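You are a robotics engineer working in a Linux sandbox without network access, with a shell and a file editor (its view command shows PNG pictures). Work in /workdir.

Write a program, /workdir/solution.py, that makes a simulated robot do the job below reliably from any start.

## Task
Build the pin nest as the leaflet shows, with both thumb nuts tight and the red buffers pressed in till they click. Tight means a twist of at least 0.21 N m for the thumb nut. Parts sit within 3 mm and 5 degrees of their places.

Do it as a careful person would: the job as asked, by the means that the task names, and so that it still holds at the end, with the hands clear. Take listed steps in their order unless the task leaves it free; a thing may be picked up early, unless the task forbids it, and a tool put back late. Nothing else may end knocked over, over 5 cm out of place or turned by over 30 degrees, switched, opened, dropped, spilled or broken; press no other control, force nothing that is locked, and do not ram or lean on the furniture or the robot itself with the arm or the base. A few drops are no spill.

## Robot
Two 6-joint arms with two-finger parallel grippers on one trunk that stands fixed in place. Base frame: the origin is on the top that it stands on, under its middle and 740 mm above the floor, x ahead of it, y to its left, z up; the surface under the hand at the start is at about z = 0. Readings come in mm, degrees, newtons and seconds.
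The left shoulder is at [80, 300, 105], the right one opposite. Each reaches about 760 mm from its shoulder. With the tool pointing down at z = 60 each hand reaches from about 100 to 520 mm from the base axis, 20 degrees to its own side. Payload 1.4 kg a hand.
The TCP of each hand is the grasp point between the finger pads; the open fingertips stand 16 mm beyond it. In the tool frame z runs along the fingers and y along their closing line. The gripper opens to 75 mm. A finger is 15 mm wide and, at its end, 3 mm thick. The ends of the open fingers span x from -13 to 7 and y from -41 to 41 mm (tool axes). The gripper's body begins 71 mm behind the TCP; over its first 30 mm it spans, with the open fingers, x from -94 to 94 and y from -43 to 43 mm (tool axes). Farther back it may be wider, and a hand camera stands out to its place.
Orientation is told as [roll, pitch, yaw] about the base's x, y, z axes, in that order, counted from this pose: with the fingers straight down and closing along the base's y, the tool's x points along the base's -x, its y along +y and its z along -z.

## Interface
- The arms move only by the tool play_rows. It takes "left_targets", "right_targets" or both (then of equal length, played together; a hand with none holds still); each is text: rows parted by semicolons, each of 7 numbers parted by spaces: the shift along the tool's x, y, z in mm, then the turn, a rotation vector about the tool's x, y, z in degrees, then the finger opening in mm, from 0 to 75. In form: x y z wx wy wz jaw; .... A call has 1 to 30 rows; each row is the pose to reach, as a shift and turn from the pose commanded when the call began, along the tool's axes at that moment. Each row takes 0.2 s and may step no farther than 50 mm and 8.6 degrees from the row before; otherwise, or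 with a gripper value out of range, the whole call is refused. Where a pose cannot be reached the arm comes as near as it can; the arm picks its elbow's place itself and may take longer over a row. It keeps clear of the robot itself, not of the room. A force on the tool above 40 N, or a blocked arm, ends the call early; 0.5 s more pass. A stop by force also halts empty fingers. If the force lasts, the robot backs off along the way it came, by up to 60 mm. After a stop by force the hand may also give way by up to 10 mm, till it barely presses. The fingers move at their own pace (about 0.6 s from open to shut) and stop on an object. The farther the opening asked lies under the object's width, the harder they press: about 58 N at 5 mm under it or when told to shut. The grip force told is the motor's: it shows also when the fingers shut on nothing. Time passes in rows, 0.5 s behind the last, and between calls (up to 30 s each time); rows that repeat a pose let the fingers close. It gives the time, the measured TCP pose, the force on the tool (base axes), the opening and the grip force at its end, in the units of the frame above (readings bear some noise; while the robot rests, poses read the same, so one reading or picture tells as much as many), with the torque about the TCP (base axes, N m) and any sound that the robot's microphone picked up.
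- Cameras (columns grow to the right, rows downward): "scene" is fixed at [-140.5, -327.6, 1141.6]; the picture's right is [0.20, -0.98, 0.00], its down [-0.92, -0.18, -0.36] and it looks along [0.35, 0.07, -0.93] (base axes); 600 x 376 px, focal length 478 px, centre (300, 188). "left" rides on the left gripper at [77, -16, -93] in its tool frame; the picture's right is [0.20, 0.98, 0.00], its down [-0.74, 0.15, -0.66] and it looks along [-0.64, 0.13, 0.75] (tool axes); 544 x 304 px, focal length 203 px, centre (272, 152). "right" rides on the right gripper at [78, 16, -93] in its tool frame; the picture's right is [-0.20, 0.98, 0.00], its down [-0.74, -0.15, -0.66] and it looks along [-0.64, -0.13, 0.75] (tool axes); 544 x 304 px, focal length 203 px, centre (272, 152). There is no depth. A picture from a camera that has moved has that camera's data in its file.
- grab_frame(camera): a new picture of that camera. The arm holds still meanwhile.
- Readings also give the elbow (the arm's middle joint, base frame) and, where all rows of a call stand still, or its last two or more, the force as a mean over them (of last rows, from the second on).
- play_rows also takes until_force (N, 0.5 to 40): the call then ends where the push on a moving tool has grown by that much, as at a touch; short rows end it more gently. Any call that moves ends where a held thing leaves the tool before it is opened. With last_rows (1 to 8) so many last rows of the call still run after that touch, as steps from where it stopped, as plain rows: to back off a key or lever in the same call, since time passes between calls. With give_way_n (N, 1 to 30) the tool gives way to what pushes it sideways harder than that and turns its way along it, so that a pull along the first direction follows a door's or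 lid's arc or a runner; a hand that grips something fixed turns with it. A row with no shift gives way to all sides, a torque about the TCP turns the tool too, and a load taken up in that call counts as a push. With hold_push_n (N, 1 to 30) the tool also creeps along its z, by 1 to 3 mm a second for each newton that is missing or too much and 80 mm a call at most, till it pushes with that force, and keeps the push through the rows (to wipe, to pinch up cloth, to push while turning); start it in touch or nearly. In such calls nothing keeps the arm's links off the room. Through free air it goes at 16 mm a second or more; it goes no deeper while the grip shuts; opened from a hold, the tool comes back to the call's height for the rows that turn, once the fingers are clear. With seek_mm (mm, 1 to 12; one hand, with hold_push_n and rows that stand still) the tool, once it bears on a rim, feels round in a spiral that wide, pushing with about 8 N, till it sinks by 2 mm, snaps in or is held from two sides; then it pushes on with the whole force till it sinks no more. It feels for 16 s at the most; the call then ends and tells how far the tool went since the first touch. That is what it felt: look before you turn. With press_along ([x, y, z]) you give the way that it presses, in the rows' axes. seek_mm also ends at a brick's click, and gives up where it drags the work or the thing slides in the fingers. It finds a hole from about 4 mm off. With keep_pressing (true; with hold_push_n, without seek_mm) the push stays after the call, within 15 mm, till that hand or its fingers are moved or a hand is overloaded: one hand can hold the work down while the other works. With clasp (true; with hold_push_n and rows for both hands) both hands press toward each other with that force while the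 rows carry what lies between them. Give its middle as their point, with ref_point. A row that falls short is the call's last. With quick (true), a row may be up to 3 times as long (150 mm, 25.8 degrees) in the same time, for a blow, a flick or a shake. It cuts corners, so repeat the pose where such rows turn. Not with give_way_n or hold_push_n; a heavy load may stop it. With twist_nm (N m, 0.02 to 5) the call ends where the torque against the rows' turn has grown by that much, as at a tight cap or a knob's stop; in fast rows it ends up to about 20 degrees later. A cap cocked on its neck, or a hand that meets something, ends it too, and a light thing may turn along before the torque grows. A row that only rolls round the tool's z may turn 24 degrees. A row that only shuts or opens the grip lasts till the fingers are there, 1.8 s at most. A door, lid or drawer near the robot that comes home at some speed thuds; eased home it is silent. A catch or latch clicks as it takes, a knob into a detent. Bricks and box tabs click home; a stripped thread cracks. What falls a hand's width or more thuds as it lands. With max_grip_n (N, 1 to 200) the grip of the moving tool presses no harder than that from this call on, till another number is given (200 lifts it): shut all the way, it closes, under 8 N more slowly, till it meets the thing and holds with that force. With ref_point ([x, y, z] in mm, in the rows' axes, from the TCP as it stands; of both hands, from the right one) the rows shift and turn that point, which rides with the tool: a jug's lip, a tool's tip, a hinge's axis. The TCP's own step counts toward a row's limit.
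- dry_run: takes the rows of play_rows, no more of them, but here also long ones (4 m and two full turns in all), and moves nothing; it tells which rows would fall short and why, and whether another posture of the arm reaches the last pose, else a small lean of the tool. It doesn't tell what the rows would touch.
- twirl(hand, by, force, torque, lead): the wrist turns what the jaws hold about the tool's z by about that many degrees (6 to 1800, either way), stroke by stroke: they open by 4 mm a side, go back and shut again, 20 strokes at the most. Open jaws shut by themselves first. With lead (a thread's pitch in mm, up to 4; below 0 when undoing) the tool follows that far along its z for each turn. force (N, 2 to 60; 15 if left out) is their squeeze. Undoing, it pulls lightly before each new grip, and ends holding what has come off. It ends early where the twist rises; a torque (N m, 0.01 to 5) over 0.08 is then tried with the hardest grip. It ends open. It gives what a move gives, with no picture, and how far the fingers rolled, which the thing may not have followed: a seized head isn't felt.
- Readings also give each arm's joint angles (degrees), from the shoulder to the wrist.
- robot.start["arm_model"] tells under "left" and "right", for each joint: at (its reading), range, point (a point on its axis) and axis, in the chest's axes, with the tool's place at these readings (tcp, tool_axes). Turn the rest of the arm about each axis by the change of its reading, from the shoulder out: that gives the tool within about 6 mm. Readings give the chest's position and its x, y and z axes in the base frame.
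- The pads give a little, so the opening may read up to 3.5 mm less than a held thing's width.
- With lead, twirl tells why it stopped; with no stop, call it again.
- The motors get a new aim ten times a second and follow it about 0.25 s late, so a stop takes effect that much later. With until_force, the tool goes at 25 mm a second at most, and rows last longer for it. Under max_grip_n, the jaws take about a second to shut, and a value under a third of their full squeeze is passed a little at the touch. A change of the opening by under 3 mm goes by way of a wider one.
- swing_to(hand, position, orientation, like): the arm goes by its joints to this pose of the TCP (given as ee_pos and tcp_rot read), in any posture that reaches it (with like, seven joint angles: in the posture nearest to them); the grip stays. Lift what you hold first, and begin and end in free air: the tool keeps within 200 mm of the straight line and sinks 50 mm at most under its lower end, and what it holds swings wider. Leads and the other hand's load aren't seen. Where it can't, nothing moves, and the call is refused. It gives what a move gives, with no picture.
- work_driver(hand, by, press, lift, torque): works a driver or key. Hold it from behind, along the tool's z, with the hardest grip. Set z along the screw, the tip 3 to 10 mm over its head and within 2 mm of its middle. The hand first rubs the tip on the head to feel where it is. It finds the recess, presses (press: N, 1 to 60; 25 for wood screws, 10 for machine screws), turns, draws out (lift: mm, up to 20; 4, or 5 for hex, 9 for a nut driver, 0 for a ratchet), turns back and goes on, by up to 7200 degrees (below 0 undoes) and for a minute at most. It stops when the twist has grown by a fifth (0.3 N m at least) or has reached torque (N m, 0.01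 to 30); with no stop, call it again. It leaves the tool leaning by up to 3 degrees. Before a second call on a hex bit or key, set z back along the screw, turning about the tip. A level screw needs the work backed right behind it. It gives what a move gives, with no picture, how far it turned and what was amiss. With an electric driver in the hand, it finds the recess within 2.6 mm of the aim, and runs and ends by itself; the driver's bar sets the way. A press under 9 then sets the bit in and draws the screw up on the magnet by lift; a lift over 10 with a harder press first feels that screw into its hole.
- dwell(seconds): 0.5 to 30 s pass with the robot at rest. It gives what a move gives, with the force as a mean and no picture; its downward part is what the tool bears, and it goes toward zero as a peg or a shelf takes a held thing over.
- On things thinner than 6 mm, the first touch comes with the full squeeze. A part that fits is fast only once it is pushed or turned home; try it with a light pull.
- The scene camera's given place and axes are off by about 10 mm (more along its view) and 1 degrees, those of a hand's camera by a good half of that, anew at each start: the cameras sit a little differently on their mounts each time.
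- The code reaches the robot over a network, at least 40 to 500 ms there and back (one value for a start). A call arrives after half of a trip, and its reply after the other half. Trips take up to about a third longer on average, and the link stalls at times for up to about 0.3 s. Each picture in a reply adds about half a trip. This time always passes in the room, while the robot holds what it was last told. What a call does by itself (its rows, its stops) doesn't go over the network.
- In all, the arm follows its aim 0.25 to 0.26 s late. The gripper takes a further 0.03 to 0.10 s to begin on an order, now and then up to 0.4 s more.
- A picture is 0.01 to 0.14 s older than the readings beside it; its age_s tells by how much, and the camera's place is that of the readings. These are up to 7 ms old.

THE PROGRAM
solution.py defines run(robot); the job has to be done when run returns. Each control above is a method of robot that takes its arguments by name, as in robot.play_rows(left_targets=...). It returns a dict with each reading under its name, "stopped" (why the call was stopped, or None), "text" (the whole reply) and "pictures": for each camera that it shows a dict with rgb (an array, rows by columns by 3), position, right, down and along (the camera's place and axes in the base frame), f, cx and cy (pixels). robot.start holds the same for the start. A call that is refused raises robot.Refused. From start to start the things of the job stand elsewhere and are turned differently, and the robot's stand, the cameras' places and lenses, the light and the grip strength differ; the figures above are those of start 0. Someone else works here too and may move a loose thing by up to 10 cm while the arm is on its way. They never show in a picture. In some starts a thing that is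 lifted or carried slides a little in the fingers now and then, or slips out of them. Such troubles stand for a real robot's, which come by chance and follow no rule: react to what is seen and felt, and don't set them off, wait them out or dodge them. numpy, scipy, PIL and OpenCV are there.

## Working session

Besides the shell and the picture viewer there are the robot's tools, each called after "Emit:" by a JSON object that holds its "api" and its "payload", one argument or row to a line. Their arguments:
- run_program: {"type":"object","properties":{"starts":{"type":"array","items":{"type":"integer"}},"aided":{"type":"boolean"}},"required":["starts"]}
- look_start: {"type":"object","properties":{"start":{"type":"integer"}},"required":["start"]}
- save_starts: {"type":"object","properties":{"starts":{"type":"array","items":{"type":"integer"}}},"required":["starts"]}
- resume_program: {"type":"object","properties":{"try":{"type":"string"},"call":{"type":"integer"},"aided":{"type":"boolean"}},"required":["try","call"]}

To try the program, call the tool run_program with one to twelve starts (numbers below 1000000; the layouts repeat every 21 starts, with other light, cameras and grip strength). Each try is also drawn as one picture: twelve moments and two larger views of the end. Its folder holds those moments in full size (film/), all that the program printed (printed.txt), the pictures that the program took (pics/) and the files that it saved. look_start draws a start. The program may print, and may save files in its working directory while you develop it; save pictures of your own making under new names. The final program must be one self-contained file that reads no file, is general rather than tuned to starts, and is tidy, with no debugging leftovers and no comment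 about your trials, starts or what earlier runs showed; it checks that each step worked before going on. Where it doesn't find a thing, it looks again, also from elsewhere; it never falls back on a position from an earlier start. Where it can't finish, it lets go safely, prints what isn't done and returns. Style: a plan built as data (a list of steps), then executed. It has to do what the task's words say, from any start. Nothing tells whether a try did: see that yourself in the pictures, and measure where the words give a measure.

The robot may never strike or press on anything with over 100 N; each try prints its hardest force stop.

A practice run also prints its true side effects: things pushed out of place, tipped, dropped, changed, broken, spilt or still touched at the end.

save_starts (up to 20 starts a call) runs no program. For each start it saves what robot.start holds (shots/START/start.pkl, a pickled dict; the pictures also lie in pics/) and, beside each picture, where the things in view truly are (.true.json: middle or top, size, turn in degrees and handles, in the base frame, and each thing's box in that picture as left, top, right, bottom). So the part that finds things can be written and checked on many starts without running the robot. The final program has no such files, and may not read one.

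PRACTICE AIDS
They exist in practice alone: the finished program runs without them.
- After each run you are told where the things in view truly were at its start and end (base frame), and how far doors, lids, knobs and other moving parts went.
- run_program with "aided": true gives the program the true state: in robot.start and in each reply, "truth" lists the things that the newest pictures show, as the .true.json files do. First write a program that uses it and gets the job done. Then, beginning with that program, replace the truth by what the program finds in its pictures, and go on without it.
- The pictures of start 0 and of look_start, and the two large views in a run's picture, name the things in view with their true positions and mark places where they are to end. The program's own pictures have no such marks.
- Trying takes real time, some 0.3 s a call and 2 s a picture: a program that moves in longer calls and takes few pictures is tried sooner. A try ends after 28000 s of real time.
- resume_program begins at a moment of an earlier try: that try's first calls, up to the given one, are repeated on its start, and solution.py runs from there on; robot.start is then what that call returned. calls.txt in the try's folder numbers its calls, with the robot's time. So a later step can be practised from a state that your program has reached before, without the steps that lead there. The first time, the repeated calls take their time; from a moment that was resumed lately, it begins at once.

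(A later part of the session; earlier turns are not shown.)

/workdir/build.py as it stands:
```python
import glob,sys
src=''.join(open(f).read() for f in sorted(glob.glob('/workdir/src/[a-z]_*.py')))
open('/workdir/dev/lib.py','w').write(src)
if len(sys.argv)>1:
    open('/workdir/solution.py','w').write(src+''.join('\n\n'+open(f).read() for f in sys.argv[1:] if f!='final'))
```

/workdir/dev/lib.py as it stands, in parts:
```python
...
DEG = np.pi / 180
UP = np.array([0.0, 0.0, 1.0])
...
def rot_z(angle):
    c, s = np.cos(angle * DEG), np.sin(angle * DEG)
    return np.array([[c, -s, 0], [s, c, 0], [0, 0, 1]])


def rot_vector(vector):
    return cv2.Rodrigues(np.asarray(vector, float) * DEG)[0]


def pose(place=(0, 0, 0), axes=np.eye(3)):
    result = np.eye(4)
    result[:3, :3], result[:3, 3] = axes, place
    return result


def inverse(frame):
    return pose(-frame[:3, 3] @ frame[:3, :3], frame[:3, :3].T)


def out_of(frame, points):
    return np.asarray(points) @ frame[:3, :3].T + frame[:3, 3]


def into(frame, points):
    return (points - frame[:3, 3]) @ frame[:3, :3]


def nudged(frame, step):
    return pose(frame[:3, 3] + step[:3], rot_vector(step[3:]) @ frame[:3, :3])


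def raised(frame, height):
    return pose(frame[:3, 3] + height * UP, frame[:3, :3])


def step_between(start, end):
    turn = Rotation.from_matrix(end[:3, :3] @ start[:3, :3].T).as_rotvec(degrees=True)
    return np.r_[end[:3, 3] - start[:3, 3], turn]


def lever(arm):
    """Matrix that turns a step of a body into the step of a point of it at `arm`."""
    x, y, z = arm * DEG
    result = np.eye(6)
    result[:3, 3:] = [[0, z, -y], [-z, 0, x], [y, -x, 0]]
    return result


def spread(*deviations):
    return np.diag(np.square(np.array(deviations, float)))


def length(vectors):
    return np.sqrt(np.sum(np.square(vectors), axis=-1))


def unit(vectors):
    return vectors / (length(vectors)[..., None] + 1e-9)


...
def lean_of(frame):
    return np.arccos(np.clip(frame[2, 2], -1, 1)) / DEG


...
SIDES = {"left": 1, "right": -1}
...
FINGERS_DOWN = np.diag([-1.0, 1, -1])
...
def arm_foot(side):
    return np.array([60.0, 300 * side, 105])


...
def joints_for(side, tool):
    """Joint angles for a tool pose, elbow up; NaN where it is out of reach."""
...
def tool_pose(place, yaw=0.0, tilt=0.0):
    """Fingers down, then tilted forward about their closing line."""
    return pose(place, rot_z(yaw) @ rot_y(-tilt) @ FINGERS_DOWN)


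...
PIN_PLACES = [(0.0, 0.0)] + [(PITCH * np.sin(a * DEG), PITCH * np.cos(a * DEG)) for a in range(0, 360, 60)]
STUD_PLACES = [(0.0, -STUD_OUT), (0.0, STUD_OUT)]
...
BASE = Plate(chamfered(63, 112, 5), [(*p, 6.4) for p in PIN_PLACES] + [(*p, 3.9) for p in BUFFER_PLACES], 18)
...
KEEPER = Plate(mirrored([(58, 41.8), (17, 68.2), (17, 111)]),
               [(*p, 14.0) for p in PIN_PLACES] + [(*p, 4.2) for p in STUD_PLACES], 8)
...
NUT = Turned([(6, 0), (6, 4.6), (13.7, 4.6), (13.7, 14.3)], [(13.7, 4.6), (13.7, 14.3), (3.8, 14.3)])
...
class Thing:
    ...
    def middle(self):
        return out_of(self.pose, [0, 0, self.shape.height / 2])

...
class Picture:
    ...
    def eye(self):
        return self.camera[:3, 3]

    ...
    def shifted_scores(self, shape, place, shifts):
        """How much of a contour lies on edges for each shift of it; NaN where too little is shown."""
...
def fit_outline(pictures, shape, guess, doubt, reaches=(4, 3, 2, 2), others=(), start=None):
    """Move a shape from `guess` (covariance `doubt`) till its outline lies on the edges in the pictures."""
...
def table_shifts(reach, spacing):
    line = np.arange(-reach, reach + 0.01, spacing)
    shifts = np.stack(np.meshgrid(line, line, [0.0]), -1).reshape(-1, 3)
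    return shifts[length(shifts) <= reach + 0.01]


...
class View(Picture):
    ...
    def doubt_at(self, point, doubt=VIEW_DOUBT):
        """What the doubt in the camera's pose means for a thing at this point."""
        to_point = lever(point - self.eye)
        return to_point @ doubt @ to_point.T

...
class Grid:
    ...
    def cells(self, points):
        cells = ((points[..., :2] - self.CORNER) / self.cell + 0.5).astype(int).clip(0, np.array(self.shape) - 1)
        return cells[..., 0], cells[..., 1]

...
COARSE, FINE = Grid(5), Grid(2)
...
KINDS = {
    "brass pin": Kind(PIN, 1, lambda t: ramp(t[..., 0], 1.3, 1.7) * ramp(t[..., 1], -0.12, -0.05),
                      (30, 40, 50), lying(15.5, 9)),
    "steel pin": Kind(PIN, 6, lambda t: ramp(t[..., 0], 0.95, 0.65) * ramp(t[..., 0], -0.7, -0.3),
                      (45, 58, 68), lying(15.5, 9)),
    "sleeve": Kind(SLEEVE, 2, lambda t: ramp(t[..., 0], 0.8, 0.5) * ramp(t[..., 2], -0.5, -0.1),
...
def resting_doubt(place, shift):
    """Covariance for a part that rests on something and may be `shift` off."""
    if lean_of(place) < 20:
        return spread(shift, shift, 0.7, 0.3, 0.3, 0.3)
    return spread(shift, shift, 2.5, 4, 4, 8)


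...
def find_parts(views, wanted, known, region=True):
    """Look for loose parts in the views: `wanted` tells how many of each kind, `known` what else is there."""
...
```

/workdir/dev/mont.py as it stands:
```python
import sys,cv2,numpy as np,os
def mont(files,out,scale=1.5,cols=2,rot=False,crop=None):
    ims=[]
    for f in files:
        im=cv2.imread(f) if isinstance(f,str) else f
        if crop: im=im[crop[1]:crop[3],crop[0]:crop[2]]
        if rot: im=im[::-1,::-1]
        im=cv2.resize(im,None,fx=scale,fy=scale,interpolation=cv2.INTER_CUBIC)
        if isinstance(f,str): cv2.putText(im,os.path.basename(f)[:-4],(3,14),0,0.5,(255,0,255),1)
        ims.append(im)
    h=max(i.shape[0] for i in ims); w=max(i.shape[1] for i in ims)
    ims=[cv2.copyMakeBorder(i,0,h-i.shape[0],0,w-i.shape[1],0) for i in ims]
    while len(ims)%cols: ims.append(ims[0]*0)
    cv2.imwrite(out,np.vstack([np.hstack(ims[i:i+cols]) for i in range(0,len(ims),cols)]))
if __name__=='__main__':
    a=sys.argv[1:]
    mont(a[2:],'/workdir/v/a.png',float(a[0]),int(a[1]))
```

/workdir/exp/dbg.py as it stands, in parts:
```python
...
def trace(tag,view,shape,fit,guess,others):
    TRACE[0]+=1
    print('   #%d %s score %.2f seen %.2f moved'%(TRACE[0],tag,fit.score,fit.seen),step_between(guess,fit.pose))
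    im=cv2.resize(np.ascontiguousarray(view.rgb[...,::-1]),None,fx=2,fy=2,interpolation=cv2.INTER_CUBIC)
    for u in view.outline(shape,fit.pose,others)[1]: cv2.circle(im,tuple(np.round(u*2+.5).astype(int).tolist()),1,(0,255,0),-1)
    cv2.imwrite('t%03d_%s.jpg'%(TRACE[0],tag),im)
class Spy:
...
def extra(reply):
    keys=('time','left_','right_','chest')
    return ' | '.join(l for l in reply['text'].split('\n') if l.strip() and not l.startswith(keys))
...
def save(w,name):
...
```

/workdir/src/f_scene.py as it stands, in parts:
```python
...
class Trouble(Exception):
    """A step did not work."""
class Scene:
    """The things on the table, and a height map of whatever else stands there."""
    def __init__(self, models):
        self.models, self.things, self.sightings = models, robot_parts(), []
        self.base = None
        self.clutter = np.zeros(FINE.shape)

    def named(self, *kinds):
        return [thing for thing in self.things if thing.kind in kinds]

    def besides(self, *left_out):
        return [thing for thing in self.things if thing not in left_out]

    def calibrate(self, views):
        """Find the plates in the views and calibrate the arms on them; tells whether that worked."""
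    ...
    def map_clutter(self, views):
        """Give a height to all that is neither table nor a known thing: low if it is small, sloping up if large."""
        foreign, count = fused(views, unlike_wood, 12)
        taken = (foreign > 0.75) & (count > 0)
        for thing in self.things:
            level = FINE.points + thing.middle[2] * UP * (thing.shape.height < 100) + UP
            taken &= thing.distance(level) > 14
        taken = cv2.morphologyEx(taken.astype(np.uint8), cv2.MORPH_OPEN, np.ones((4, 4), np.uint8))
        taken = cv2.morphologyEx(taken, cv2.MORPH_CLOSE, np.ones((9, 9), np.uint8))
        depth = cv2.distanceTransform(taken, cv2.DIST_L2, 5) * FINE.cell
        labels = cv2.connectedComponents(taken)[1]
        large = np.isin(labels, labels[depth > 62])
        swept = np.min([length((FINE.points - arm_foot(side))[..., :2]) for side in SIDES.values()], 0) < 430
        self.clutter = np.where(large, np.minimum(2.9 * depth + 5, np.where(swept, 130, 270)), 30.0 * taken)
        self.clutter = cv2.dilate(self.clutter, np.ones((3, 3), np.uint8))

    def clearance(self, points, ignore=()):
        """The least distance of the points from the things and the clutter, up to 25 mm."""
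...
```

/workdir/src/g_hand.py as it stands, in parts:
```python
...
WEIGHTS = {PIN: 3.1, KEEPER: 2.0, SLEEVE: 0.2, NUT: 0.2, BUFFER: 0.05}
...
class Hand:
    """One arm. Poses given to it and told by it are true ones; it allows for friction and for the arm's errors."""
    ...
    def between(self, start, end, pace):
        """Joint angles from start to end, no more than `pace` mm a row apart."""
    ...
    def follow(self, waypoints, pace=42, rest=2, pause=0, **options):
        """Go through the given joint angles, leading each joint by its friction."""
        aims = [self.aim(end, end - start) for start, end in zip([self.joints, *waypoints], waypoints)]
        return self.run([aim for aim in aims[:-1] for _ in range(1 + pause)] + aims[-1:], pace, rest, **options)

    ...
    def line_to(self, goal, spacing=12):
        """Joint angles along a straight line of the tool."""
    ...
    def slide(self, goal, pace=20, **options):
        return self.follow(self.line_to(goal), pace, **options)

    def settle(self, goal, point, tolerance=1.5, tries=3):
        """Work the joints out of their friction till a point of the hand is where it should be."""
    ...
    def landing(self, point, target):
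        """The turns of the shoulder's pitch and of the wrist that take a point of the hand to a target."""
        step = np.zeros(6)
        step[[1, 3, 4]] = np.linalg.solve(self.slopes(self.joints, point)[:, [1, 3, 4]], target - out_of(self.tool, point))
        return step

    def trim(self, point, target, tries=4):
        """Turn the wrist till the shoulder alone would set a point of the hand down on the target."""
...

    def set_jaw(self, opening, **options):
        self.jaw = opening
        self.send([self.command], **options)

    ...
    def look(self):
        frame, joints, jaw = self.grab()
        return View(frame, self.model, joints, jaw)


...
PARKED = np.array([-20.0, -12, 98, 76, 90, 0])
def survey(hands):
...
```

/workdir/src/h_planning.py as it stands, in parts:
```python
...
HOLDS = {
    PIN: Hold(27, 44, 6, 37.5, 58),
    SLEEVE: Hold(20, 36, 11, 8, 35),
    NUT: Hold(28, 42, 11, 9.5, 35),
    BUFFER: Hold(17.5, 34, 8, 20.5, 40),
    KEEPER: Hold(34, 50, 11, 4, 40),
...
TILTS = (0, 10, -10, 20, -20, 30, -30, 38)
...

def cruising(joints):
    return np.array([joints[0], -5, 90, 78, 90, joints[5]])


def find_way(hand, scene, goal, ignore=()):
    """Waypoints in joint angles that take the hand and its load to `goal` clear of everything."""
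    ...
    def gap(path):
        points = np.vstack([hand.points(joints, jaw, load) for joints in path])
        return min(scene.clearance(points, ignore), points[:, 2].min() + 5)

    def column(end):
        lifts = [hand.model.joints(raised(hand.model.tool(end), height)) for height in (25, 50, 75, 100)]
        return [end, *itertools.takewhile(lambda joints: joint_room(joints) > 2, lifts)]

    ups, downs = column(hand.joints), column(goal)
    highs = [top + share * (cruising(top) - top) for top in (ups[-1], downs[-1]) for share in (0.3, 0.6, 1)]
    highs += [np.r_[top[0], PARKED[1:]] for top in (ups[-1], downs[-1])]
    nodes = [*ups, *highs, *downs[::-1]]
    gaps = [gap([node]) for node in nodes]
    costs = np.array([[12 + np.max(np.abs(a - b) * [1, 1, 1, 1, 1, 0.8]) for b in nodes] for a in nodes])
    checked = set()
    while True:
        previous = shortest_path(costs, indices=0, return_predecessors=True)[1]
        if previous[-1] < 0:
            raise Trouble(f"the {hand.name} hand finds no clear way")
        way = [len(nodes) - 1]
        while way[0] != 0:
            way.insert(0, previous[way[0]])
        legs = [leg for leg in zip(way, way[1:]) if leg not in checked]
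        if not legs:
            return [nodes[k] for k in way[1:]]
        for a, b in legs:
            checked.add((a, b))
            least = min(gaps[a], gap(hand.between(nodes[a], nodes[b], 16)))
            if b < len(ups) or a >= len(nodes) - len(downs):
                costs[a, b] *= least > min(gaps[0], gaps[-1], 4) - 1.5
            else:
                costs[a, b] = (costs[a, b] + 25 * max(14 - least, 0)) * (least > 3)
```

```bash
cd /workdir && python3 - <<'E'
p='src/h_planning.py';s=open(p).read()
a=s.index("TILTS = ");b=s.index("def cruising(")
s=s[:a]+'''TILTS = (0, 10, -10, 20, -20, 30, 38)
TAB_GRIP = 86.0
SAFE_HEIGHT = 84.0
Stance = namedtuple("Stance", "cost tool")


def grip_at(shape, tilt, yaw=0):
    """The pose of a part in the fingers, which come down on it leaning by `tilt`."""
    hold = HOLDS[shape]
    return inverse(tool_pose((0, TAB_GRIP * (shape is KEEPER), hold.height), yaw, tilt) @ pose((0, 0, -hold.depth)))


def grips_for(shape):
    """The ways to hold an upright part, each after how awkward it is."""
    return [(abs(tilt) / 2, grip_at(shape, tilt, yaw)) for tilt in TILTS for yaw in ((90, -90) if shape is KEEPER else [0])]


def stance_cost(hand, scene, tool, jaw, rise, ignore):
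    """How awkward a tool pose and the way up from it are; infinite if they are out of reach or blocked."""
    path = [hand.model.joints(raised(tool, height)) for height in (0, rise)]
    room = min(map(joint_room, path))
    if room < 3:
        return np.inf
    points = hand.points(path[0], jaw)
    gap = scene.clearance(np.vstack([points + height * UP for height in np.arange(0, rise + 1, 12)]), ignore)
    if gap < 1.0 or points[:, 2].min() < 1:
        return np.inf
    joints = path[0]
    return 60 / min(gap, 15) + 40 / min(room, 20) + (joints[5] / 40) ** 2 + ((joints[4] - 90) / 15) ** 2


def best_stance(hand, scene, shape, place, grip, jaw, rise, ignore=()):
    """The least awkward tool pose that has a part at this place, turned any way about its axis, in this grip."""
    if length(place[:3, 3] - arm_foot(hand.side)) > 720:
        return Stance(np.inf, None)
    spins = [0] if lean_of(place) > 20 else (0, 180) if shape is KEEPER else range(0, 360, 15)
    tools = [place @ pose(axes=rot_z(spin)) @ inverse(grip) for spin in spins]
    return min((Stance(stance_cost(hand, scene, tool, jaw, rise, ignore), tool) for tool in tools), key=lambda s: s.cost)


'''+s[b:]
s=s.replace('''        return min(scene.clearance(points, ignore), points[:, 2].min() + 5)
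''','''        return min(scene.clearance(points, ignore), points[:, 2].min() + 5), points[:, 2].min()
''')
s=s.replace("gaps = [gap([node]) for node in nodes]","gaps = [gap([node])[0] for node in nodes]")
s=s.replace('''            least = min(gaps[a], gap(hand.between(nodes[a], nodes[b], 16)))
''','''            least, lowest = gap([nodes[a], *hand.between(nodes[a], nodes[b], 16)])
''')
s=s.replace("(costs[a, b] + 25 * max(14 - least, 0)) * (least > 3)","(costs[a, b] + 25 * max(16 - least, 0) + 4 * max(SAFE_HEIGHT + 6 - lowest, 0)) * (least > 3)")
open(p,'w').write(s)

p='src/g_hand.py';s=open(p).read()
s=s.replace('''    def set_jaw(''','''    def land(self, point, target, beyond):
        """Lower a point of the hand onto a target by the shoulder alone, with a wobble that eases it into a hole."""
        step = self.landing(point, target - beyond * UP) * [0, 1, 0, 0, 0, 0]
        aim = self.aim(self.joints + step, step)
        wobble = [aim + [0, 0, 0, *(size * rot_z(60 * k)[:2, 0]), 0] for k, size in enumerate((0.8, 1, 1.2, 1.3, 1.4, 1.4, 1.2, 1, 0.6, 0))]
        path = self.between(joints_for(self.side, self.command), aim, 5)
        return self.run([*path, aim, *wobble], rest=1)

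    def press(self, goal, point, force, pace=8):
        """Go down to a pose in a straight line, then bear down at a point of the hand without bending the wrist."""
        path = self.line_to(goal, 6)
        aims = [self.aim(end, path[-1] - self.joints) for end in path]
        return self.run([*aims, aims[-1] + self.strain(path[-1], point, -force * UP)], pace)

    def set_jaw(''')
open(p,'w').write(s)

p='src/f_scene.py';s=open(p).read()
s=s.replace('''        self.clutter = np.zeros(FINE.shape)
''','''        self.clutter, self.surveyed = np.zeros(FINE.shape), np.zeros(FINE.shape, bool)
''')
s=s.replace('''        taken = (foreign > 0.75) & (count > 0)
''','''        self.surveyed = count > 0
        taken = (foreign > 0.75) & self.surveyed
''')
s+='''
    def free_spots(self, radius, ignore=()):
        """Places on the table with bare wood all round them."""
        spots = np.array(list(itertools.product(range(130, 440, 25), range(-650, 651, 25), [0.0])))
        patch = table_shifts(radius, 12) + 5 * UP
        return [spot for spot in spots if self.surveyed[FINE.cells(spot + patch)].all() and self.clearance(spot + patch, ignore) > 8]
'''
open(p,'w').write(s)
E
cat > src/i_job.py <<'E'


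# ---------------------------------------------------------------- handling parts

# Where a part goes on the base, and the heights at which its foot meets its hole or stud and comes to rest.
Seat = namedtuple("Seat", "kind spot entry rest")
RELAY_COST = 120


def stood_up(place, foot):
    """The same pose turned upright by the shortest way, with its foot at the given point."""
    axis = np.cross(place[:3, 2], UP)
    return pose(foot, rot_vector(unit(axis) * lean_of(place)) @ place[:3, :3])


def shape_of(kind):
    return KEEPER if kind == "keeper" else KINDS[kind].shape


class Workshop:
    def __init__(self, robot):
        self.robot = robot
        self.hands = [Hand(robot, name) for name in SIDES]
        self.scene = Scene([hand.model for hand in self.hands])
        self.fitted = {}

    def look_round(self):
        views = survey(self.hands)
        if not self.scene.calibrate(views):
            raise Trouble("the base is not in sight")
        self.scene.things += find_parts(views, {name: kind.count for name, kind in KINDS.items()}, self.scene.things)
        self.scene.map_clutter(views)

    def loose(self, kind):
        return [thing for thing in self.scene.named(kind) if thing not in self.fitted.values()]

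    def travel(self, hand, tool, ignore=(), pace=42):
        for other in self.hands:
            if other is not hand and np.abs(other.joints - PARKED).max() > 5:
                other.follow(find_way(other, self.scene, PARKED), rest=0, pause=1)
        if hand.follow(find_way(hand, self.scene, hand.model.joints(tool), ignore), pace, pause=1):
            raise Trouble(f"the {hand.name} hand was stopped on its way: {hand.reply['stopped']}")

    def see_part(self, view, thing):
        """Where a loose part is in this view."""
        others = self.scene.besides(thing)
        shifts = table_shifts(9, 1.5)
        scores = np.nan_to_num(view.shifted_scores(thing.shape, thing.pose, shifts)) - length(shifts) / 100
        start = nudged(thing.pose, np.r_[shifts[scores.argmax()], 0, 0, 0])
        doubt = resting_doubt(thing.pose, 5) + view.doubt_at(thing.place)
        fit = fit_outline([view], thing.shape, thing.pose, doubt, (3, 3, 2, 2), others, start)
        trace("part", view, thing.shape, fit, thing.pose, others)
        return fit

    def see_base(self, view):
        """Where the base is in this view."""
        scene, base = self.scene, self.scene.base
        others = scene.besides(base)
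        fit = fit_outline([view], BASE, base.pose, 4 * view.doubt_at(base.place), (6, 4, 3, 2, 2), others)
        trace("base", view, BASE, fit, base.pose, others)
        if fit.score < 0.5:
            raise Trouble("the base is not where it was")
        return fit.pose

    def see_held(self, hand, view, sideways=1.5, upward=2.5, others=()):
        """Update where the held part sits in the fingers."""
        tool, thing = hand.tool, hand.held
        guess = tool @ hand.grip
        to_part = lever(guess[:3, 3] - out_of(tool, [0, 0, 8]))
        axes = np.kron(np.eye(2), tool[:3, :3])
        doubt = to_part @ (axes @ spread(0.1, 0.1, 0.1, 0.7, 4, 1) @ axes.T + spread(sideways, sideways, upward, 0, 0, 0)) @ to_part.T
        fit = fit_outline([view], thing.shape, guess, doubt, (8, 6, 4, 3, 2, 2), others)
        trace("held", view, thing.shape, fit, guess, others)
        if fit.score < 0.45:
            raise Trouble(f"the {thing.kind} is not in the fingers as it was")
        hand.grip, thing.pose = inverse(tool) @ fit.pose, fit.pose

    def seat_stance(self, hand, seat, grip):
        shape = shape_of(seat.kind)
        if shape is NUT and lean_of(grip @ pose(axes=FINGERS_DOWN)) > 6:
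            return Stance(np.inf, None)
        place = self.scene.base.pose @ pose((*seat.spot, seat.rest))
        return best_stance(hand, self.scene, shape, place, grip, HOLDS[shape].width + 6, SAFE_HEIGHT - seat.rest, [hand.held])

    def choose(self, seat):
        """The hand, the part and the tool pose with which to begin on a seat."""
        shape, options = shape_of(seat.kind), []
        hold = HOLDS[shape]
        for hand, (effort, grip) in itertools.product(self.hands, grips_for(shape)):
            effort += min(self.seat_stance(hand, seat, grip).cost, RELAY_COST)
            for thing in self.loose(seat.kind):
                if lean_of(thing.pose) < 20 and effort + 6 < min([option[0] for option in options], default=np.inf):
                    stance = best_stance(hand, self.scene, shape, thing.pose, grip, hold.opening, hold.hover, [thing])
                    options.append((effort + stance.cost, hand, thing, stance.tool))
        cost, *choice = min(options, key=lambda option: option[0], default=[np.inf])
        print("   chose", cost, choice and (choice[0].name, choice[1].place, lean_of(choice[2] @ pose(axes=FINGERS_DOWN))))
        if cost == np.inf:
            raise Trouble(f"no {seat.kind} is in reach")
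        return choice

    def pick(self, hand, thing, tool, force=200):
        hold = HOLDS[thing.shape]
        relative = inverse(thing.pose) @ tool
        hand.jaw = hold.opening
        self.travel(hand, raised(tool, hold.hover))
        fit = self.see_part(hand.look(), thing)
        if fit.score < 0.45:
            raise Trouble(f"the {thing.kind} is not where it was")
        thing.pose = fit.pose
        tool = thing.pose @ relative
        hand.slide(raised(tool, 5))
        hand.settle(tool, [0, 0, hold.depth], 2)
        hand.set_jaw(0, max_grip_n=force)
        print("   width", hand.opening, hand.reply[hand.name + "_gripper_force"])
        if abs(hand.opening + 1 - hold.width) > 3.5:
            raise Trouble(f"the fingers missed the {thing.kind}")
        hand.held, hand.grip = thing, inverse(hand.tool) @ thing.pose
        hand.grip[1, 3] -= into(hand.tool, out_of(thing.pose, out_of(relative, [0, 0, hold.depth])))[1]
        self.see_held(hand, hand.look(), 2, 0.5)
        print("   grip", hand.grip[:3, 3], hand.grip[:3, 2])

    def let_go(self, hand, opening, rise):
        thing = hand.held
        thing.pose = hand.tool @ hand.grip
        hand.set_jaw(opening)
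        hand.held = None
        hand.slide(raised(hand.tool, rise))

    def set_aside(self, hand, seat):
        """Stand the held part on the table where a hand can take it in a grip that suits its seat."""
        thing, scene = hand.held, self.scene
        shape, hold = thing.shape, HOLDS[thing.shape]
        takers = [(effort + self.seat_stance(taker, seat, grip).cost, taker, grip) for taker in self.hands for effort, grip in grips_for(shape)]
        takers = sorted((taker for taker in takers if taker[0] < np.inf), key=lambda taker: taker[0])[:3]
        options = []
        for effort, taker, grip in takers:
            def strain(spot):
                return sum((length(spot - arm_foot(one.side)) - 330) ** 2 for one in (hand, taker))
            for spot in sorted(scene.free_spots(shape.reach * (shape is KEEPER) + 35, [thing]), key=strain)[:40:3]:
                giving = best_stance(hand, scene, shape, pose(spot), hand.grip, hold.opening, hold.hover, [thing])
                if giving.cost < np.inf:
                    taking = best_stance(taker, scene, shape, pose(spot), grip, hold.opening, hold.hover, [thing])
                    options.append((effort + giving.cost + taking.cost, giving.tool))
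        cost, tool = min(options, key=lambda option: option[0], default=(np.inf, None))
        if cost == np.inf:
            raise Trouble(f"there is no room to set the {thing.kind} down")
        self.set_down(hand, tool)

    def set_down(self, hand, tool):
        thing, hold = hand.held, HOLDS[hand.held.shape]
        foot = out_of(tool, hand.grip[:3, 3])
        self.travel(hand, raised(tool, 25))
        self.see_held(hand, hand.look())
        goal = stood_up(thing.pose, foot) @ inverse(hand.grip)
        hand.slide(raised(goal, 5), 10)
        hand.settle(raised(goal, 5), hand.grip[:3, 3], 2)
        hand.press(raised(goal, -1), hand.grip[:3, 3], WEIGHTS[thing.shape] + 1)
        self.let_go(hand, hold.opening, hold.hover)
        thing.pose = stood_up(thing.pose, thing.place * [1, 1, 0])
        thing.pose = self.see_part(hand.look(), thing).pose

    def fetch(self, seat):
        """Get a part for a seat into a hand that can put it there."""
        for _ in range(3):
            hand, thing, tool = self.choose(seat)
            self.pick(hand, thing, tool)
            stance = self.seat_stance(hand, seat, hand.grip)
            if stance.cost < np.inf:
                return hand, stance.tool
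            self.set_aside(hand, seat)
        raise Trouble(f"the {seat.kind} cannot be brought to its place")

    def sight(self, hand, seat, **doubts):
        """Look at the held part and the base; tells the point at which the part's foot enters its seat."""
        view = hand.look()
        self.see_held(hand, view, **doubts)
        entry = out_of(self.see_base(view), (*seat.spot, seat.entry))
        print("   foot from entry", hand.held.place - entry, hand.held.pose[:2, 2] / DEG)
        return entry

    def engage(self, hand, tool, seat):
        """Bring the held part's foot into the mouth of its hole or over the top of its stud; tells that point."""
        thing = hand.held
        self.travel(hand, raised(tool, SAFE_HEIGHT - seat.rest))
        entry = self.sight(hand, seat)
        for _ in range(5):
            goal = stood_up(thing.pose, entry + 5 * UP) @ inverse(hand.grip)
            hand.slide(goal, 14)
            hand.settle(goal, hand.grip[:3, 3], 2.5)
            entry = self.sight(hand, seat, sideways=0.7, upward=0.7)
            foot = hand.grip[:3, 3]
            hand.trim(foot, entry)
            hand.land(foot, entry, 11)
            print("   landed", out_of(hand.tool, foot) - entry)
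            entry = self.sight(hand, seat, sideways=0.7, upward=0.7)
            miss = thing.place - entry
            if miss[2] < -2.5 and length(miss[:2]) < 2:
                return entry
            hand.slide(raised(hand.tool, 6), 10)
        raise Trouble(f"the {thing.kind} does not find its place")

    def lower(self, hand, seat, entry, force):
        goal = stood_up(hand.tool @ hand.grip, entry - (seat.entry - seat.rest) * UP) @ inverse(hand.grip)
        hand.press(goal, hand.grip[:3, 3], force)
        print("   lowered", out_of(hand.tool, hand.grip[:3, 3]) - entry, hand.force, extra(hand.reply))

    def confirm(self, hand, seat, thing):
        """Check in a new picture that a part sits in its seat."""
        view = hand.look()
        place = self.scene.base.pose @ pose((*seat.spot, seat.rest))
        thing.pose = place
        seen = self.see_base(view) @ pose((*seat.spot, seat.rest))
        others = self.scene.besides(thing)
        fit = fit_outline([view], thing.shape, seen, spread(0.5, 0.5, 3, 1.5, 1.5, 0.3), (5, 4, 3, 2, 2), others)
        trace("seated", view, thing.shape, fit, seen, others)
        if fit.score < 0.4 or length(step_between(seen, fit.pose)[:3]) > 2:
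            raise Trouble(f"the {thing.kind} does not sit in its place")
        self.fitted[seat] = thing

    def fit_loosely(self, seat):
        hand, tool = self.fetch(seat)
        thing = hand.held
        self.lower(hand, seat, self.engage(hand, tool, seat), WEIGHTS[thing.shape] + 2)
        self.let_go(hand, HOLDS[thing.shape].width + 7, 45)
        self.confirm(hand, seat, thing)


Step = namedtuple("Step", "name action seat")
PLAN = [
    Step("brass pin", Workshop.fit_loosely, Seat("brass pin", PIN_PLACES[0], 18, 6)),
    *[Step(f"steel pin {k}", Workshop.fit_loosely, Seat("steel pin", spot, 18, 6)) for k, spot in enumerate(PIN_PLACES[1:], 1)],
    *[Step(f"sleeve {k}", Workshop.fit_loosely, Seat("sleeve", spot, 48, 18)) for k, spot in enumerate(STUD_PLACES, 1)],
]
E
cat > exp/e6.py <<'E'
def run(robot):
    w=Workshop(Spy(robot));w.look_round();save(w,'s0.pkl')
    for t in w.scene.things[5:]: print(t.kind,t.middle.round(),end='; ')
    for k,step in enumerate(PLAN,1):
        print('\n==',step.name,'t',w.robot.last.get('time'),w.hands[1].reply['time'])
        try: step.action(w,step.seat)
        except Trouble as e:
            print('TROUBLE',e);save(w,'trouble.pkl')
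            if any(h.held for h in w.hands): break
        save(w,'s%d.pkl'%k)
    for h in w.hands: print(h.lags)
E
python3 build.py exp/dbg.py exp/e6.py
```

```text
(no output)
```

Emit:
{"api": "run_program", "payload": {
  "starts": [5,16]
}}

```text
start 5: the program ran to its end; ended at 131 s after 59 calls; force stops 0; side effects: none; picture: runs/015_start5/film.png
truly, at the start (base frame, mm): brass datum pin middle [295.0, 349.0, 35.0], turned 60.0 degrees; steel nest pin middle [271.0, 97.0, 35.0], turned 6.0 degrees; steel nest pin middle [376.0, 134.0, 35.0], turned 162.0 degrees; steel nest pin middle [396.0, 5.0, 35.0], turned -62.0 degrees; steel nest pin middle [92.0, 177.0, 35.0], turned -139.0 degrees; steel nest pin middle [380.0, -140.0, 35.0], turned -80.0 degrees; steel nest pin middle [126.0, -33.0, 35.0], turned -6.0 degrees; keeper plate middle [347.0, -304.0, 20.0], turned -87.0 degrees; spacer sleeve middle [141.0, 72.0, 6.0], turned 20.0 degrees; spacer sleeve middle [190.0, -191.0, 6.0], turned 25.0 degrees; thumb nut middle [185.0, -253.0, 8.0], turned -165.0 degrees; push-in buffer middle [157.0, -142.0, 15.0], turned -164.0 degrees; thumb nut middle [133.0, -193.0, 8.0], turned 149.0 degrees; push-in buffer middle [92.0, -83.0, 15.0], turned 138.0 degrees; plate rest middle [347.0, -304.0, 8.0], turned -87.0 degrees; red light module middle [300.0, 415.0, 15.0], turned -90.0 degrees
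truly, at the end (base frame, mm): brass datum pin middle [222.0, 353.0, 16.0], turned -116.0 degrees; steel nest pin middle [271.0, 97.0, 35.0], turned 6.0 degrees; steel nest pin middle [376.0, 134.0, 35.0], turned 162.0 degrees; steel nest pin middle [396.0, 5.0, 35.0], turned -62.0 degrees; steel nest pin middle [92.0, 177.0, 35.0], turned -139.0 degrees; steel nest pin middle [380.0, -140.0, 35.0], turned -80.0 degrees; steel nest pin middle [126.0, -33.0, 35.0], turned -6.0 degrees; keeper plate middle [347.0, -304.0, 20.0], turned -87.0 degrees; spacer sleeve middle [141.0, 72.0, 6.0], turned 20.0 degrees; spacer sleeve middle [190.0, -191.0, 6.0], turned 25.0 degrees; thumb nut middle [185.0, -253.0, 8.0], turned -165.0 degrees; push-in buffer middle [157.0, -142.0, 15.0], turned -164.0 degrees; thumb nut middle [133.0, -193.0, 8.0], turned 149.0 degrees; push-in buffer middle [92.0, -83.0, 15.0], turned 138.0 degrees; pin holder middle [250.0, 210.0, 9.0], turned -90.0 degrees; red light module middle [301.0, 423.0, 15.0], turned -98.0 degrees
saved s0.pkl at call 52
base [253. -50.   9.]; keeper [ 339. -304.   20.]; holder [245. 210.   9.]; stud [ 253. -145.   33.]; stud [254.  45.  33.]; plate rest [ 339. -304.    7.]; brass pin [291. 349.  36.]; steel pin [ 87. 178.  36.]; steel pin [119. -32.  36.]; steel pin [370. 133.  35.]; steel pin [389.   5.  36.]; steel pin [ 373. -141.   35.]; steel pin [265.  97.  35.]; sleeve [135.  73.   7.]; sleeve [ 183. -191.    7.]; nut [ 126. -192.    9.]; nut [ 177. -253.    9.]; buffer [ 85. -81.  15.]; buffer [ 150. -141.   14.]; 
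== brass pin t 94.0 94.0
   chose 17.879040073087943 ('left', array([291.01, 349.37,   0.63]), np.float64(9.84787981720695))
   #1 part score 0.76 seen 1.00 moved [-1.07  0.76 -0.41 -0.04 -0.11  0.  ]
   settle [ 0.25  2.   -2.88] [-0.42 -0.13  0.8  -1.17 -0.04 -0.44]
   settle [0.46 1.74 0.71] [-0.42 -0.09 -0.09 -0.04 -0.04 -0.04]
   width 26.9 49.9
   #2 held score 0.66 seen 0.67 moved [ 1.17  0.96 -0.33  0.42 -0.64 -0.04]
   grip [ 4.33  0.6  43.02] [-0.16 -0.   -0.99]
TROUBLE the left hand was stopped on its way: stopped in row 9 (left hand): the held thing left the tool; the commanded pose is now the measured one
saved trouble.pkl at call 59
[[-0.72 -1.01 -0.87 -0.71 -0.78 -0.87]
 [-0.19 -0.04 -0.04 -0.02  0.   -0.02]
 [ 0.35  0.93  0.79  0.67  0.78  0.84]]
[[-0.45 -0.95 -0.85 -0.68 -0.78 -0.85]
 [ 0.    0.    0.    0.    0.    0.  ]
 [ 0.45  0.95  0.85  0.68  0.78  0.85]]

start 16: the program ran to its end; ended at 174 s after 94 calls; force stops 0; side effects: none; picture: runs/015_start16/film.png
truly, at the start (base frame, mm): brass datum pin middle [102.0, 24.0, 35.0], turned 104.0 degrees; steel nest pin middle [441.0, 91.0, 35.0], turned -100.0 degrees; steel nest pin middle [126.0, 210.0, 35.0], turned -50.0 degrees; steel nest pin middle [166.0, 20.0, 35.0], turned -60.0 degrees; steel nest pin middle [426.0, 255.0, 35.0], turned 145.0 degrees; steel nest pin middle [300.0, 329.0, 35.0], turned -12.0 degrees; steel nest pin middle [440.0, 191.0, 16.0], turned 80.0 degrees; keeper plate middle [399.0, -312.0, 20.0], turned -85.0 degrees; spacer sleeve middle [133.0, -120.0, 6.0], turned 61.0 degrees; thumb nut middle [446.0, -95.0, 8.0], turned -89.0 degrees; push-in buffer middle [276.0, -200.0, 15.0], turned 177.0 degrees; thumb nut middle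 [439.0, -150.0, 8.0], turned 90.0 degrees; push-in buffer middle [142.0, -425.0, 15.0], turned 15.0 degrees; plate rest middle [399.0, -312.0, 8.0], turned -85.0 degrees; red light module middle [350.0, 415.0, 15.0], turned -90.0 degrees; pin holder middle [300.0, 210.0, 9.0], turned -90.0 degrees
truly, at the end (base frame, mm): brass datum pin middle [310.0, -50.0, 41.0], turned 63.0 degrees; steel nest pin middle [441.0, 91.0, 35.0], turned -100.0 degrees; steel nest pin middle [126.0, 210.0, 35.0], turned -50.0 degrees; steel nest pin middle [321.0, 4.0, 53.0], turned -90.0 degrees; steel nest pin middle [426.0, 255.0, 35.0], turned 145.0 degrees; steel nest pin middle [300.0, 329.0, 35.0], turned -12.0 degrees; steel nest pin middle [440.0, 191.0, 16.0], turned 80.0 degrees; keeper plate middle [399.0, -312.0, 20.0], turned -85.0 degrees; spacer sleeve middle [204.0, -253.0, 6.0], turned 21.0 degrees; spacer sleeve middle [133.0, -120.0, 6.0], turned 61.0 degrees; thumb nut middle [446.0, -95.0, 8.0], turned -89.0 degrees; push-in buffer middle [276.0, -200.0, 15.0], turned 177.0 degrees; thumb nut middle [439.0, -150.0, 8.0], turned 90.0 degrees; push-in buffer middle [142.0, -425.0, 15.0], turned 15.0 degrees; nest base middle [310.0, -50.0, 24.0], turned -90.0 degrees; white light module middle [300.0, 415.0, 15.0], turned -90.0 degrees
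part score 0.73 seen 1.00 moved [ 0.27 -0.97  1.07  0.03  0.19 -0.  ]
   settle [ 0.13  0.52 -3.45] [-0.18  0.09  0.7  -1.04 -0.44 -0.24]
   settle [ 0.74 -0.48 -0.31] [-0.1   0.09 -0.05  0.09  0.03 -0.24]
   width 26.8 54.6
   #12 held score 0.71 seen 0.72 moved [ 0.07 -1.3  -0.04  0.21 -0.31  0.04]
   grip [ 8.14 -0.46 42.92] [-0.17  0.01 -0.99]
   #13 held score 0.81 seen 0.71 moved [ 0.03  0.47  0.25  0.67 -0.24 -0.02]
   #14 base score 0.80 seen 0.49 moved [-0.34  2.42  1.71  0.45 -0.16  0.05]
   foot from entry [ 2.29 -1.42 61.03] [-0.35 -0.2 ]
   settle [-2.01  2.38 -1.63] [ 0.37  0.42 -0.23  0.02 -0.08  0.39]
   settle [ 0.06  0.38 -1.23] [-0.01  0.3  -0.15  0.02 -0.08 -0.02]
   #15 held score 0.77 seen 0.73 moved [-0.32  0.01 -0.15 -0.14  0.37 -0.05]
   #16 base score 0.81 seen 0.43 moved [ 1.08 -0.49  0.89  0.23 -0.11  0.31]
   foot from entry [-1.51  3.09  7.61] [0.18 0.02]
   trim [-0.05  0.84] [-0.7   0.67 -0.71  0.67]
   trim [-0.09 -0.15] [-0.7   0.67 -0.75  0.57]
   landed [-1.05 -1.99 -9.47]
   #17 held score 0.67 seen 0.72 moved [-0.22  0.16  0.07  0.21  0.13 -0.06]
   #18 base score 0.78 seen 0.43 moved [ 0.66 -1.46  0.78  0.01 -0.23  0.2 ]
   foot from entry [-0.95 -0.54 -9.08] [1.17 2.34]
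   lowered [ -1.59   0.13 -10.81] [3.6 6.1 4.6] right joints allow a turn about the tool's z of: [130.0, -110.0]
   #19 base score 0.84 seen 0.49 moved [ 0.72  0.61  0.62  0.24 -0.08  0.19]
   #20 seated score 0.71 seen 1.00 moved [-0.19 -0.13  2.03  0.18 -0.24 -0.  ]
TROUBLE the steel pin does not sit in its place
saved trouble.pkl at call 87
saved s2.pkl at call 87

== steel pin 2 t None 164.4
   chose 19.845752622712837 ('right', array([310.85, -12.18,   6.04]), np.float64(9.982189695997512))
   #21 part score 0.74 seen 1.00 moved [-0.25  0.99  1.87  0.26  0.25  0.  ]
   settle [ 0.78  1.59 -3.4 ] [-0.1   0.44  0.15 -0.68 -0.36 -0.02]
   settle [0.48 0.47 1.66] [-0.1  -0.22 -0.07 -0.02 -0.19 -0.02]
   width 26.8 53.9
   #22 held score 0.70 seen 0.69 moved [-0.91 -1.97 -0.06  0.62 -0.53  0.02]
   grip [ 7.49 -0.14 40.48] [-0.15  0.   -0.99]
TROUBLE the right hand was stopped on its way: stopped in row 9 (right hand): the held thing left the tool; the commanded pose is now the measured one
saved trouble.pkl at call 94
[[-0.45 -0.95 -0.85 -0.68 -0.78 -0.85]
 [ 0.    0.    0.    0.    0.    0.  ]
 [ 0.45  0.95  0.85  0.68  0.78  0.85]]
[[-0.52 -0.92 -0.96 -0.71 -0.87 -0.82]
 [-0.05  0.05 -0.1  -0.02 -0.17  0.01]
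 [ 0.42  1.02  0.77  0.67  0.53  0.85]]
```

```bash
cd /workdir && ls runs | tail -2; for d in $(ls -d runs/* | tail -2); do grep -v 'settle\|trim\|#.*base\|#.*held' $d/printed.txt | cut -c1-170; done
```

```text
015_start16
015_start5
saved s0.pkl at call 52
base [310. -54.   9.]; keeper [ 397. -317.   20.]; holder [303. 206.   9.]; stud [ 310. -149.   33.]; stud [311.  41.  33.]; plate rest [ 397. -317.    7.]; brass pin [10
== brass pin t 82.5 82.5
   chose 14.9844914339598 ('right', array([103.32,  22.  ,   1.39]), np.float64(0.20518702250973797))
   #1 part score 0.79 seen 1.00 moved [ 2.7  -1.33  0.36 -0.1  -0.2  -0.01]
   width 26.8 54.1
   grip [ 1.46 -0.54 43.91] [ 0.    0.01 -1.  ]
   foot from entry [ 1.08 -1.89 55.93] [-0.61 -0.13]
   foot from entry [2.78 0.11 7.4 ] [-0.09  0.02]
   landed [-1.63 -1.21 -9.13]
   foot from entry [-0.71 -0.04 -9.38] [2.47 1.5 ]
   lowered [  1.96   0.16 -11.3 ] [6.7 4.3 4. ] right joints allow a turn about the tool's z of: [100.0, -140.0]
   #10 seated score 0.82 seen 1.00 moved [-0.34 -0.06  2.21  0.25 -0.12  0.  ]
TROUBLE the brass pin does not sit in its place
saved trouble.pkl at call 69
saved s1.pkl at call 69

== steel pin 1 t None 138.3
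   chose 17.483304921318275 ('right', array([167.56,  17.14,   1.14]), np.float64(10.017724509877453))
   #11 part score 0.73 seen 1.00 moved [ 0.27 -0.97  1.07  0.03  0.19 -0.  ]
   width 26.8 54.6
   grip [ 8.14 -0.46 42.92] [-0.17  0.01 -0.99]
   foot from entry [ 2.29 -1.42 61.03] [-0.35 -0.2 ]
   foot from entry [-1.51  3.09  7.61] [0.18 0.02]
   landed [-1.05 -1.99 -9.47]
   foot from entry [-0.95 -0.54 -9.08] [1.17 2.34]
   lowered [ -1.59   0.13 -10.81] [3.6 6.1 4.6] right joints allow a turn about the tool's z of: [130.0, -110.0]
   #20 seated score 0.71 seen 1.00 moved [-0.19 -0.13  2.03  0.18 -0.24 -0.  ]
TROUBLE the steel pin does not sit in its place
saved trouble.pkl at call 87
saved s2.pkl at call 87

== steel pin 2 t None 164.4
   chose 19.845752622712837 ('right', array([310.85, -12.18,   6.04]), np.float64(9.982189695997512))
   #21 part score 0.74 seen 1.00 moved [-0.25  0.99  1.87  0.26  0.25  0.  ]
   width 26.8 53.9
   grip [ 7.49 -0.14 40.48] [-0.15  0.   -0.99]
TROUBLE the right hand was stopped on its way: stopped in row 9 (right hand): the held thing left the tool; the commanded pose is now the measured one
saved trouble.pkl at call 94
[[-0.45 -0.95 -0.85 -0.68 -0.78 -0.85]
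 [ 0.    0.    0.    0.    0.    0.  ]
 [ 0.45  0.95  0.85  0.68  0.78  0.85]]
[[-0.52 -0.92 -0.96 -0.71 -0.87 -0.82]
 [-0.05  0.05 -0.1  -0.02 -0.17  0.01]
 [ 0.42  1.02  0.77  0.67  0.53  0.85]]
saved s0.pkl at call 52
base [253. -50.   9.]; keeper [ 339. -304.   20.]; holder [245. 210.   9.]; stud [ 253. -145.   33.]; stud [254.  45.  33.]; plate rest [ 339. -304.    7.]; brass pin [29
== brass pin t 94.0 94.0
   chose 17.879040073087943 ('left', array([291.01, 349.37,   0.63]), np.float64(9.84787981720695))
   #1 part score 0.76 seen 1.00 moved [-1.07  0.76 -0.41 -0.04 -0.11  0.  ]
   width 26.9 49.9
   grip [ 4.33  0.6  43.02] [-0.16 -0.   -0.99]
TROUBLE the left hand was stopped on its way: stopped in row 9 (left hand): the held thing left the tool; the commanded pose is now the measured one
saved trouble.pkl at call 59
[[-0.72 -1.01 -0.87 -0.71 -0.78 -0.87]
 [-0.19 -0.04 -0.04 -0.02  0.   -0.02]
 [ 0.35  0.93  0.79  0.67  0.78  0.84]]
[[-0.45 -0.95 -0.85 -0.68 -0.78 -0.85]
 [ 0.    0.    0.    0.    0.    0.  ]
 [ 0.45  0.95  0.85  0.68  0.78  0.85]]
```

```bash
cd /workdir && ls runs/015_start5/film runs/015_start16/film | tr '\n' ' '; tail -8 runs/015_start5/calls.txt; python3 dev/mont.py 0.6 2 runs/015_start5/t001_part.jpg runs/015_start5/t002_held.jpg runs/015_start16/t010_seated.jpg runs/015_start16/t022_held.jpg; cp v/a.png v/b.png
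```

```text
runs/015_start16/film: 00_0s.png 01_16s.png 02_27s.png 03_33s.png 04_49s.png 05_61s.png 06_73s.png 07_117s.png 08_133s.png 09_142s.png 10_160s.png 11_174s.png  runs/015_start5/film: 00_0s.png 01_15s.png 02_20s.png 03_35s.png 04_40s.png 05_55s.png 06_60s.png 07_73s.png 08_80s.png 09_94s.png 10_122s.png 11_131s.png 52 94.0 s play_rows
53 121.7 s play_rows
54 122.0 s grab_frame
55 124.3 s play_rows
56 125.6 s play_rows
57 127.3 s play_rows
58 127.5 s grab_frame
59 131.1 s play_rows
```

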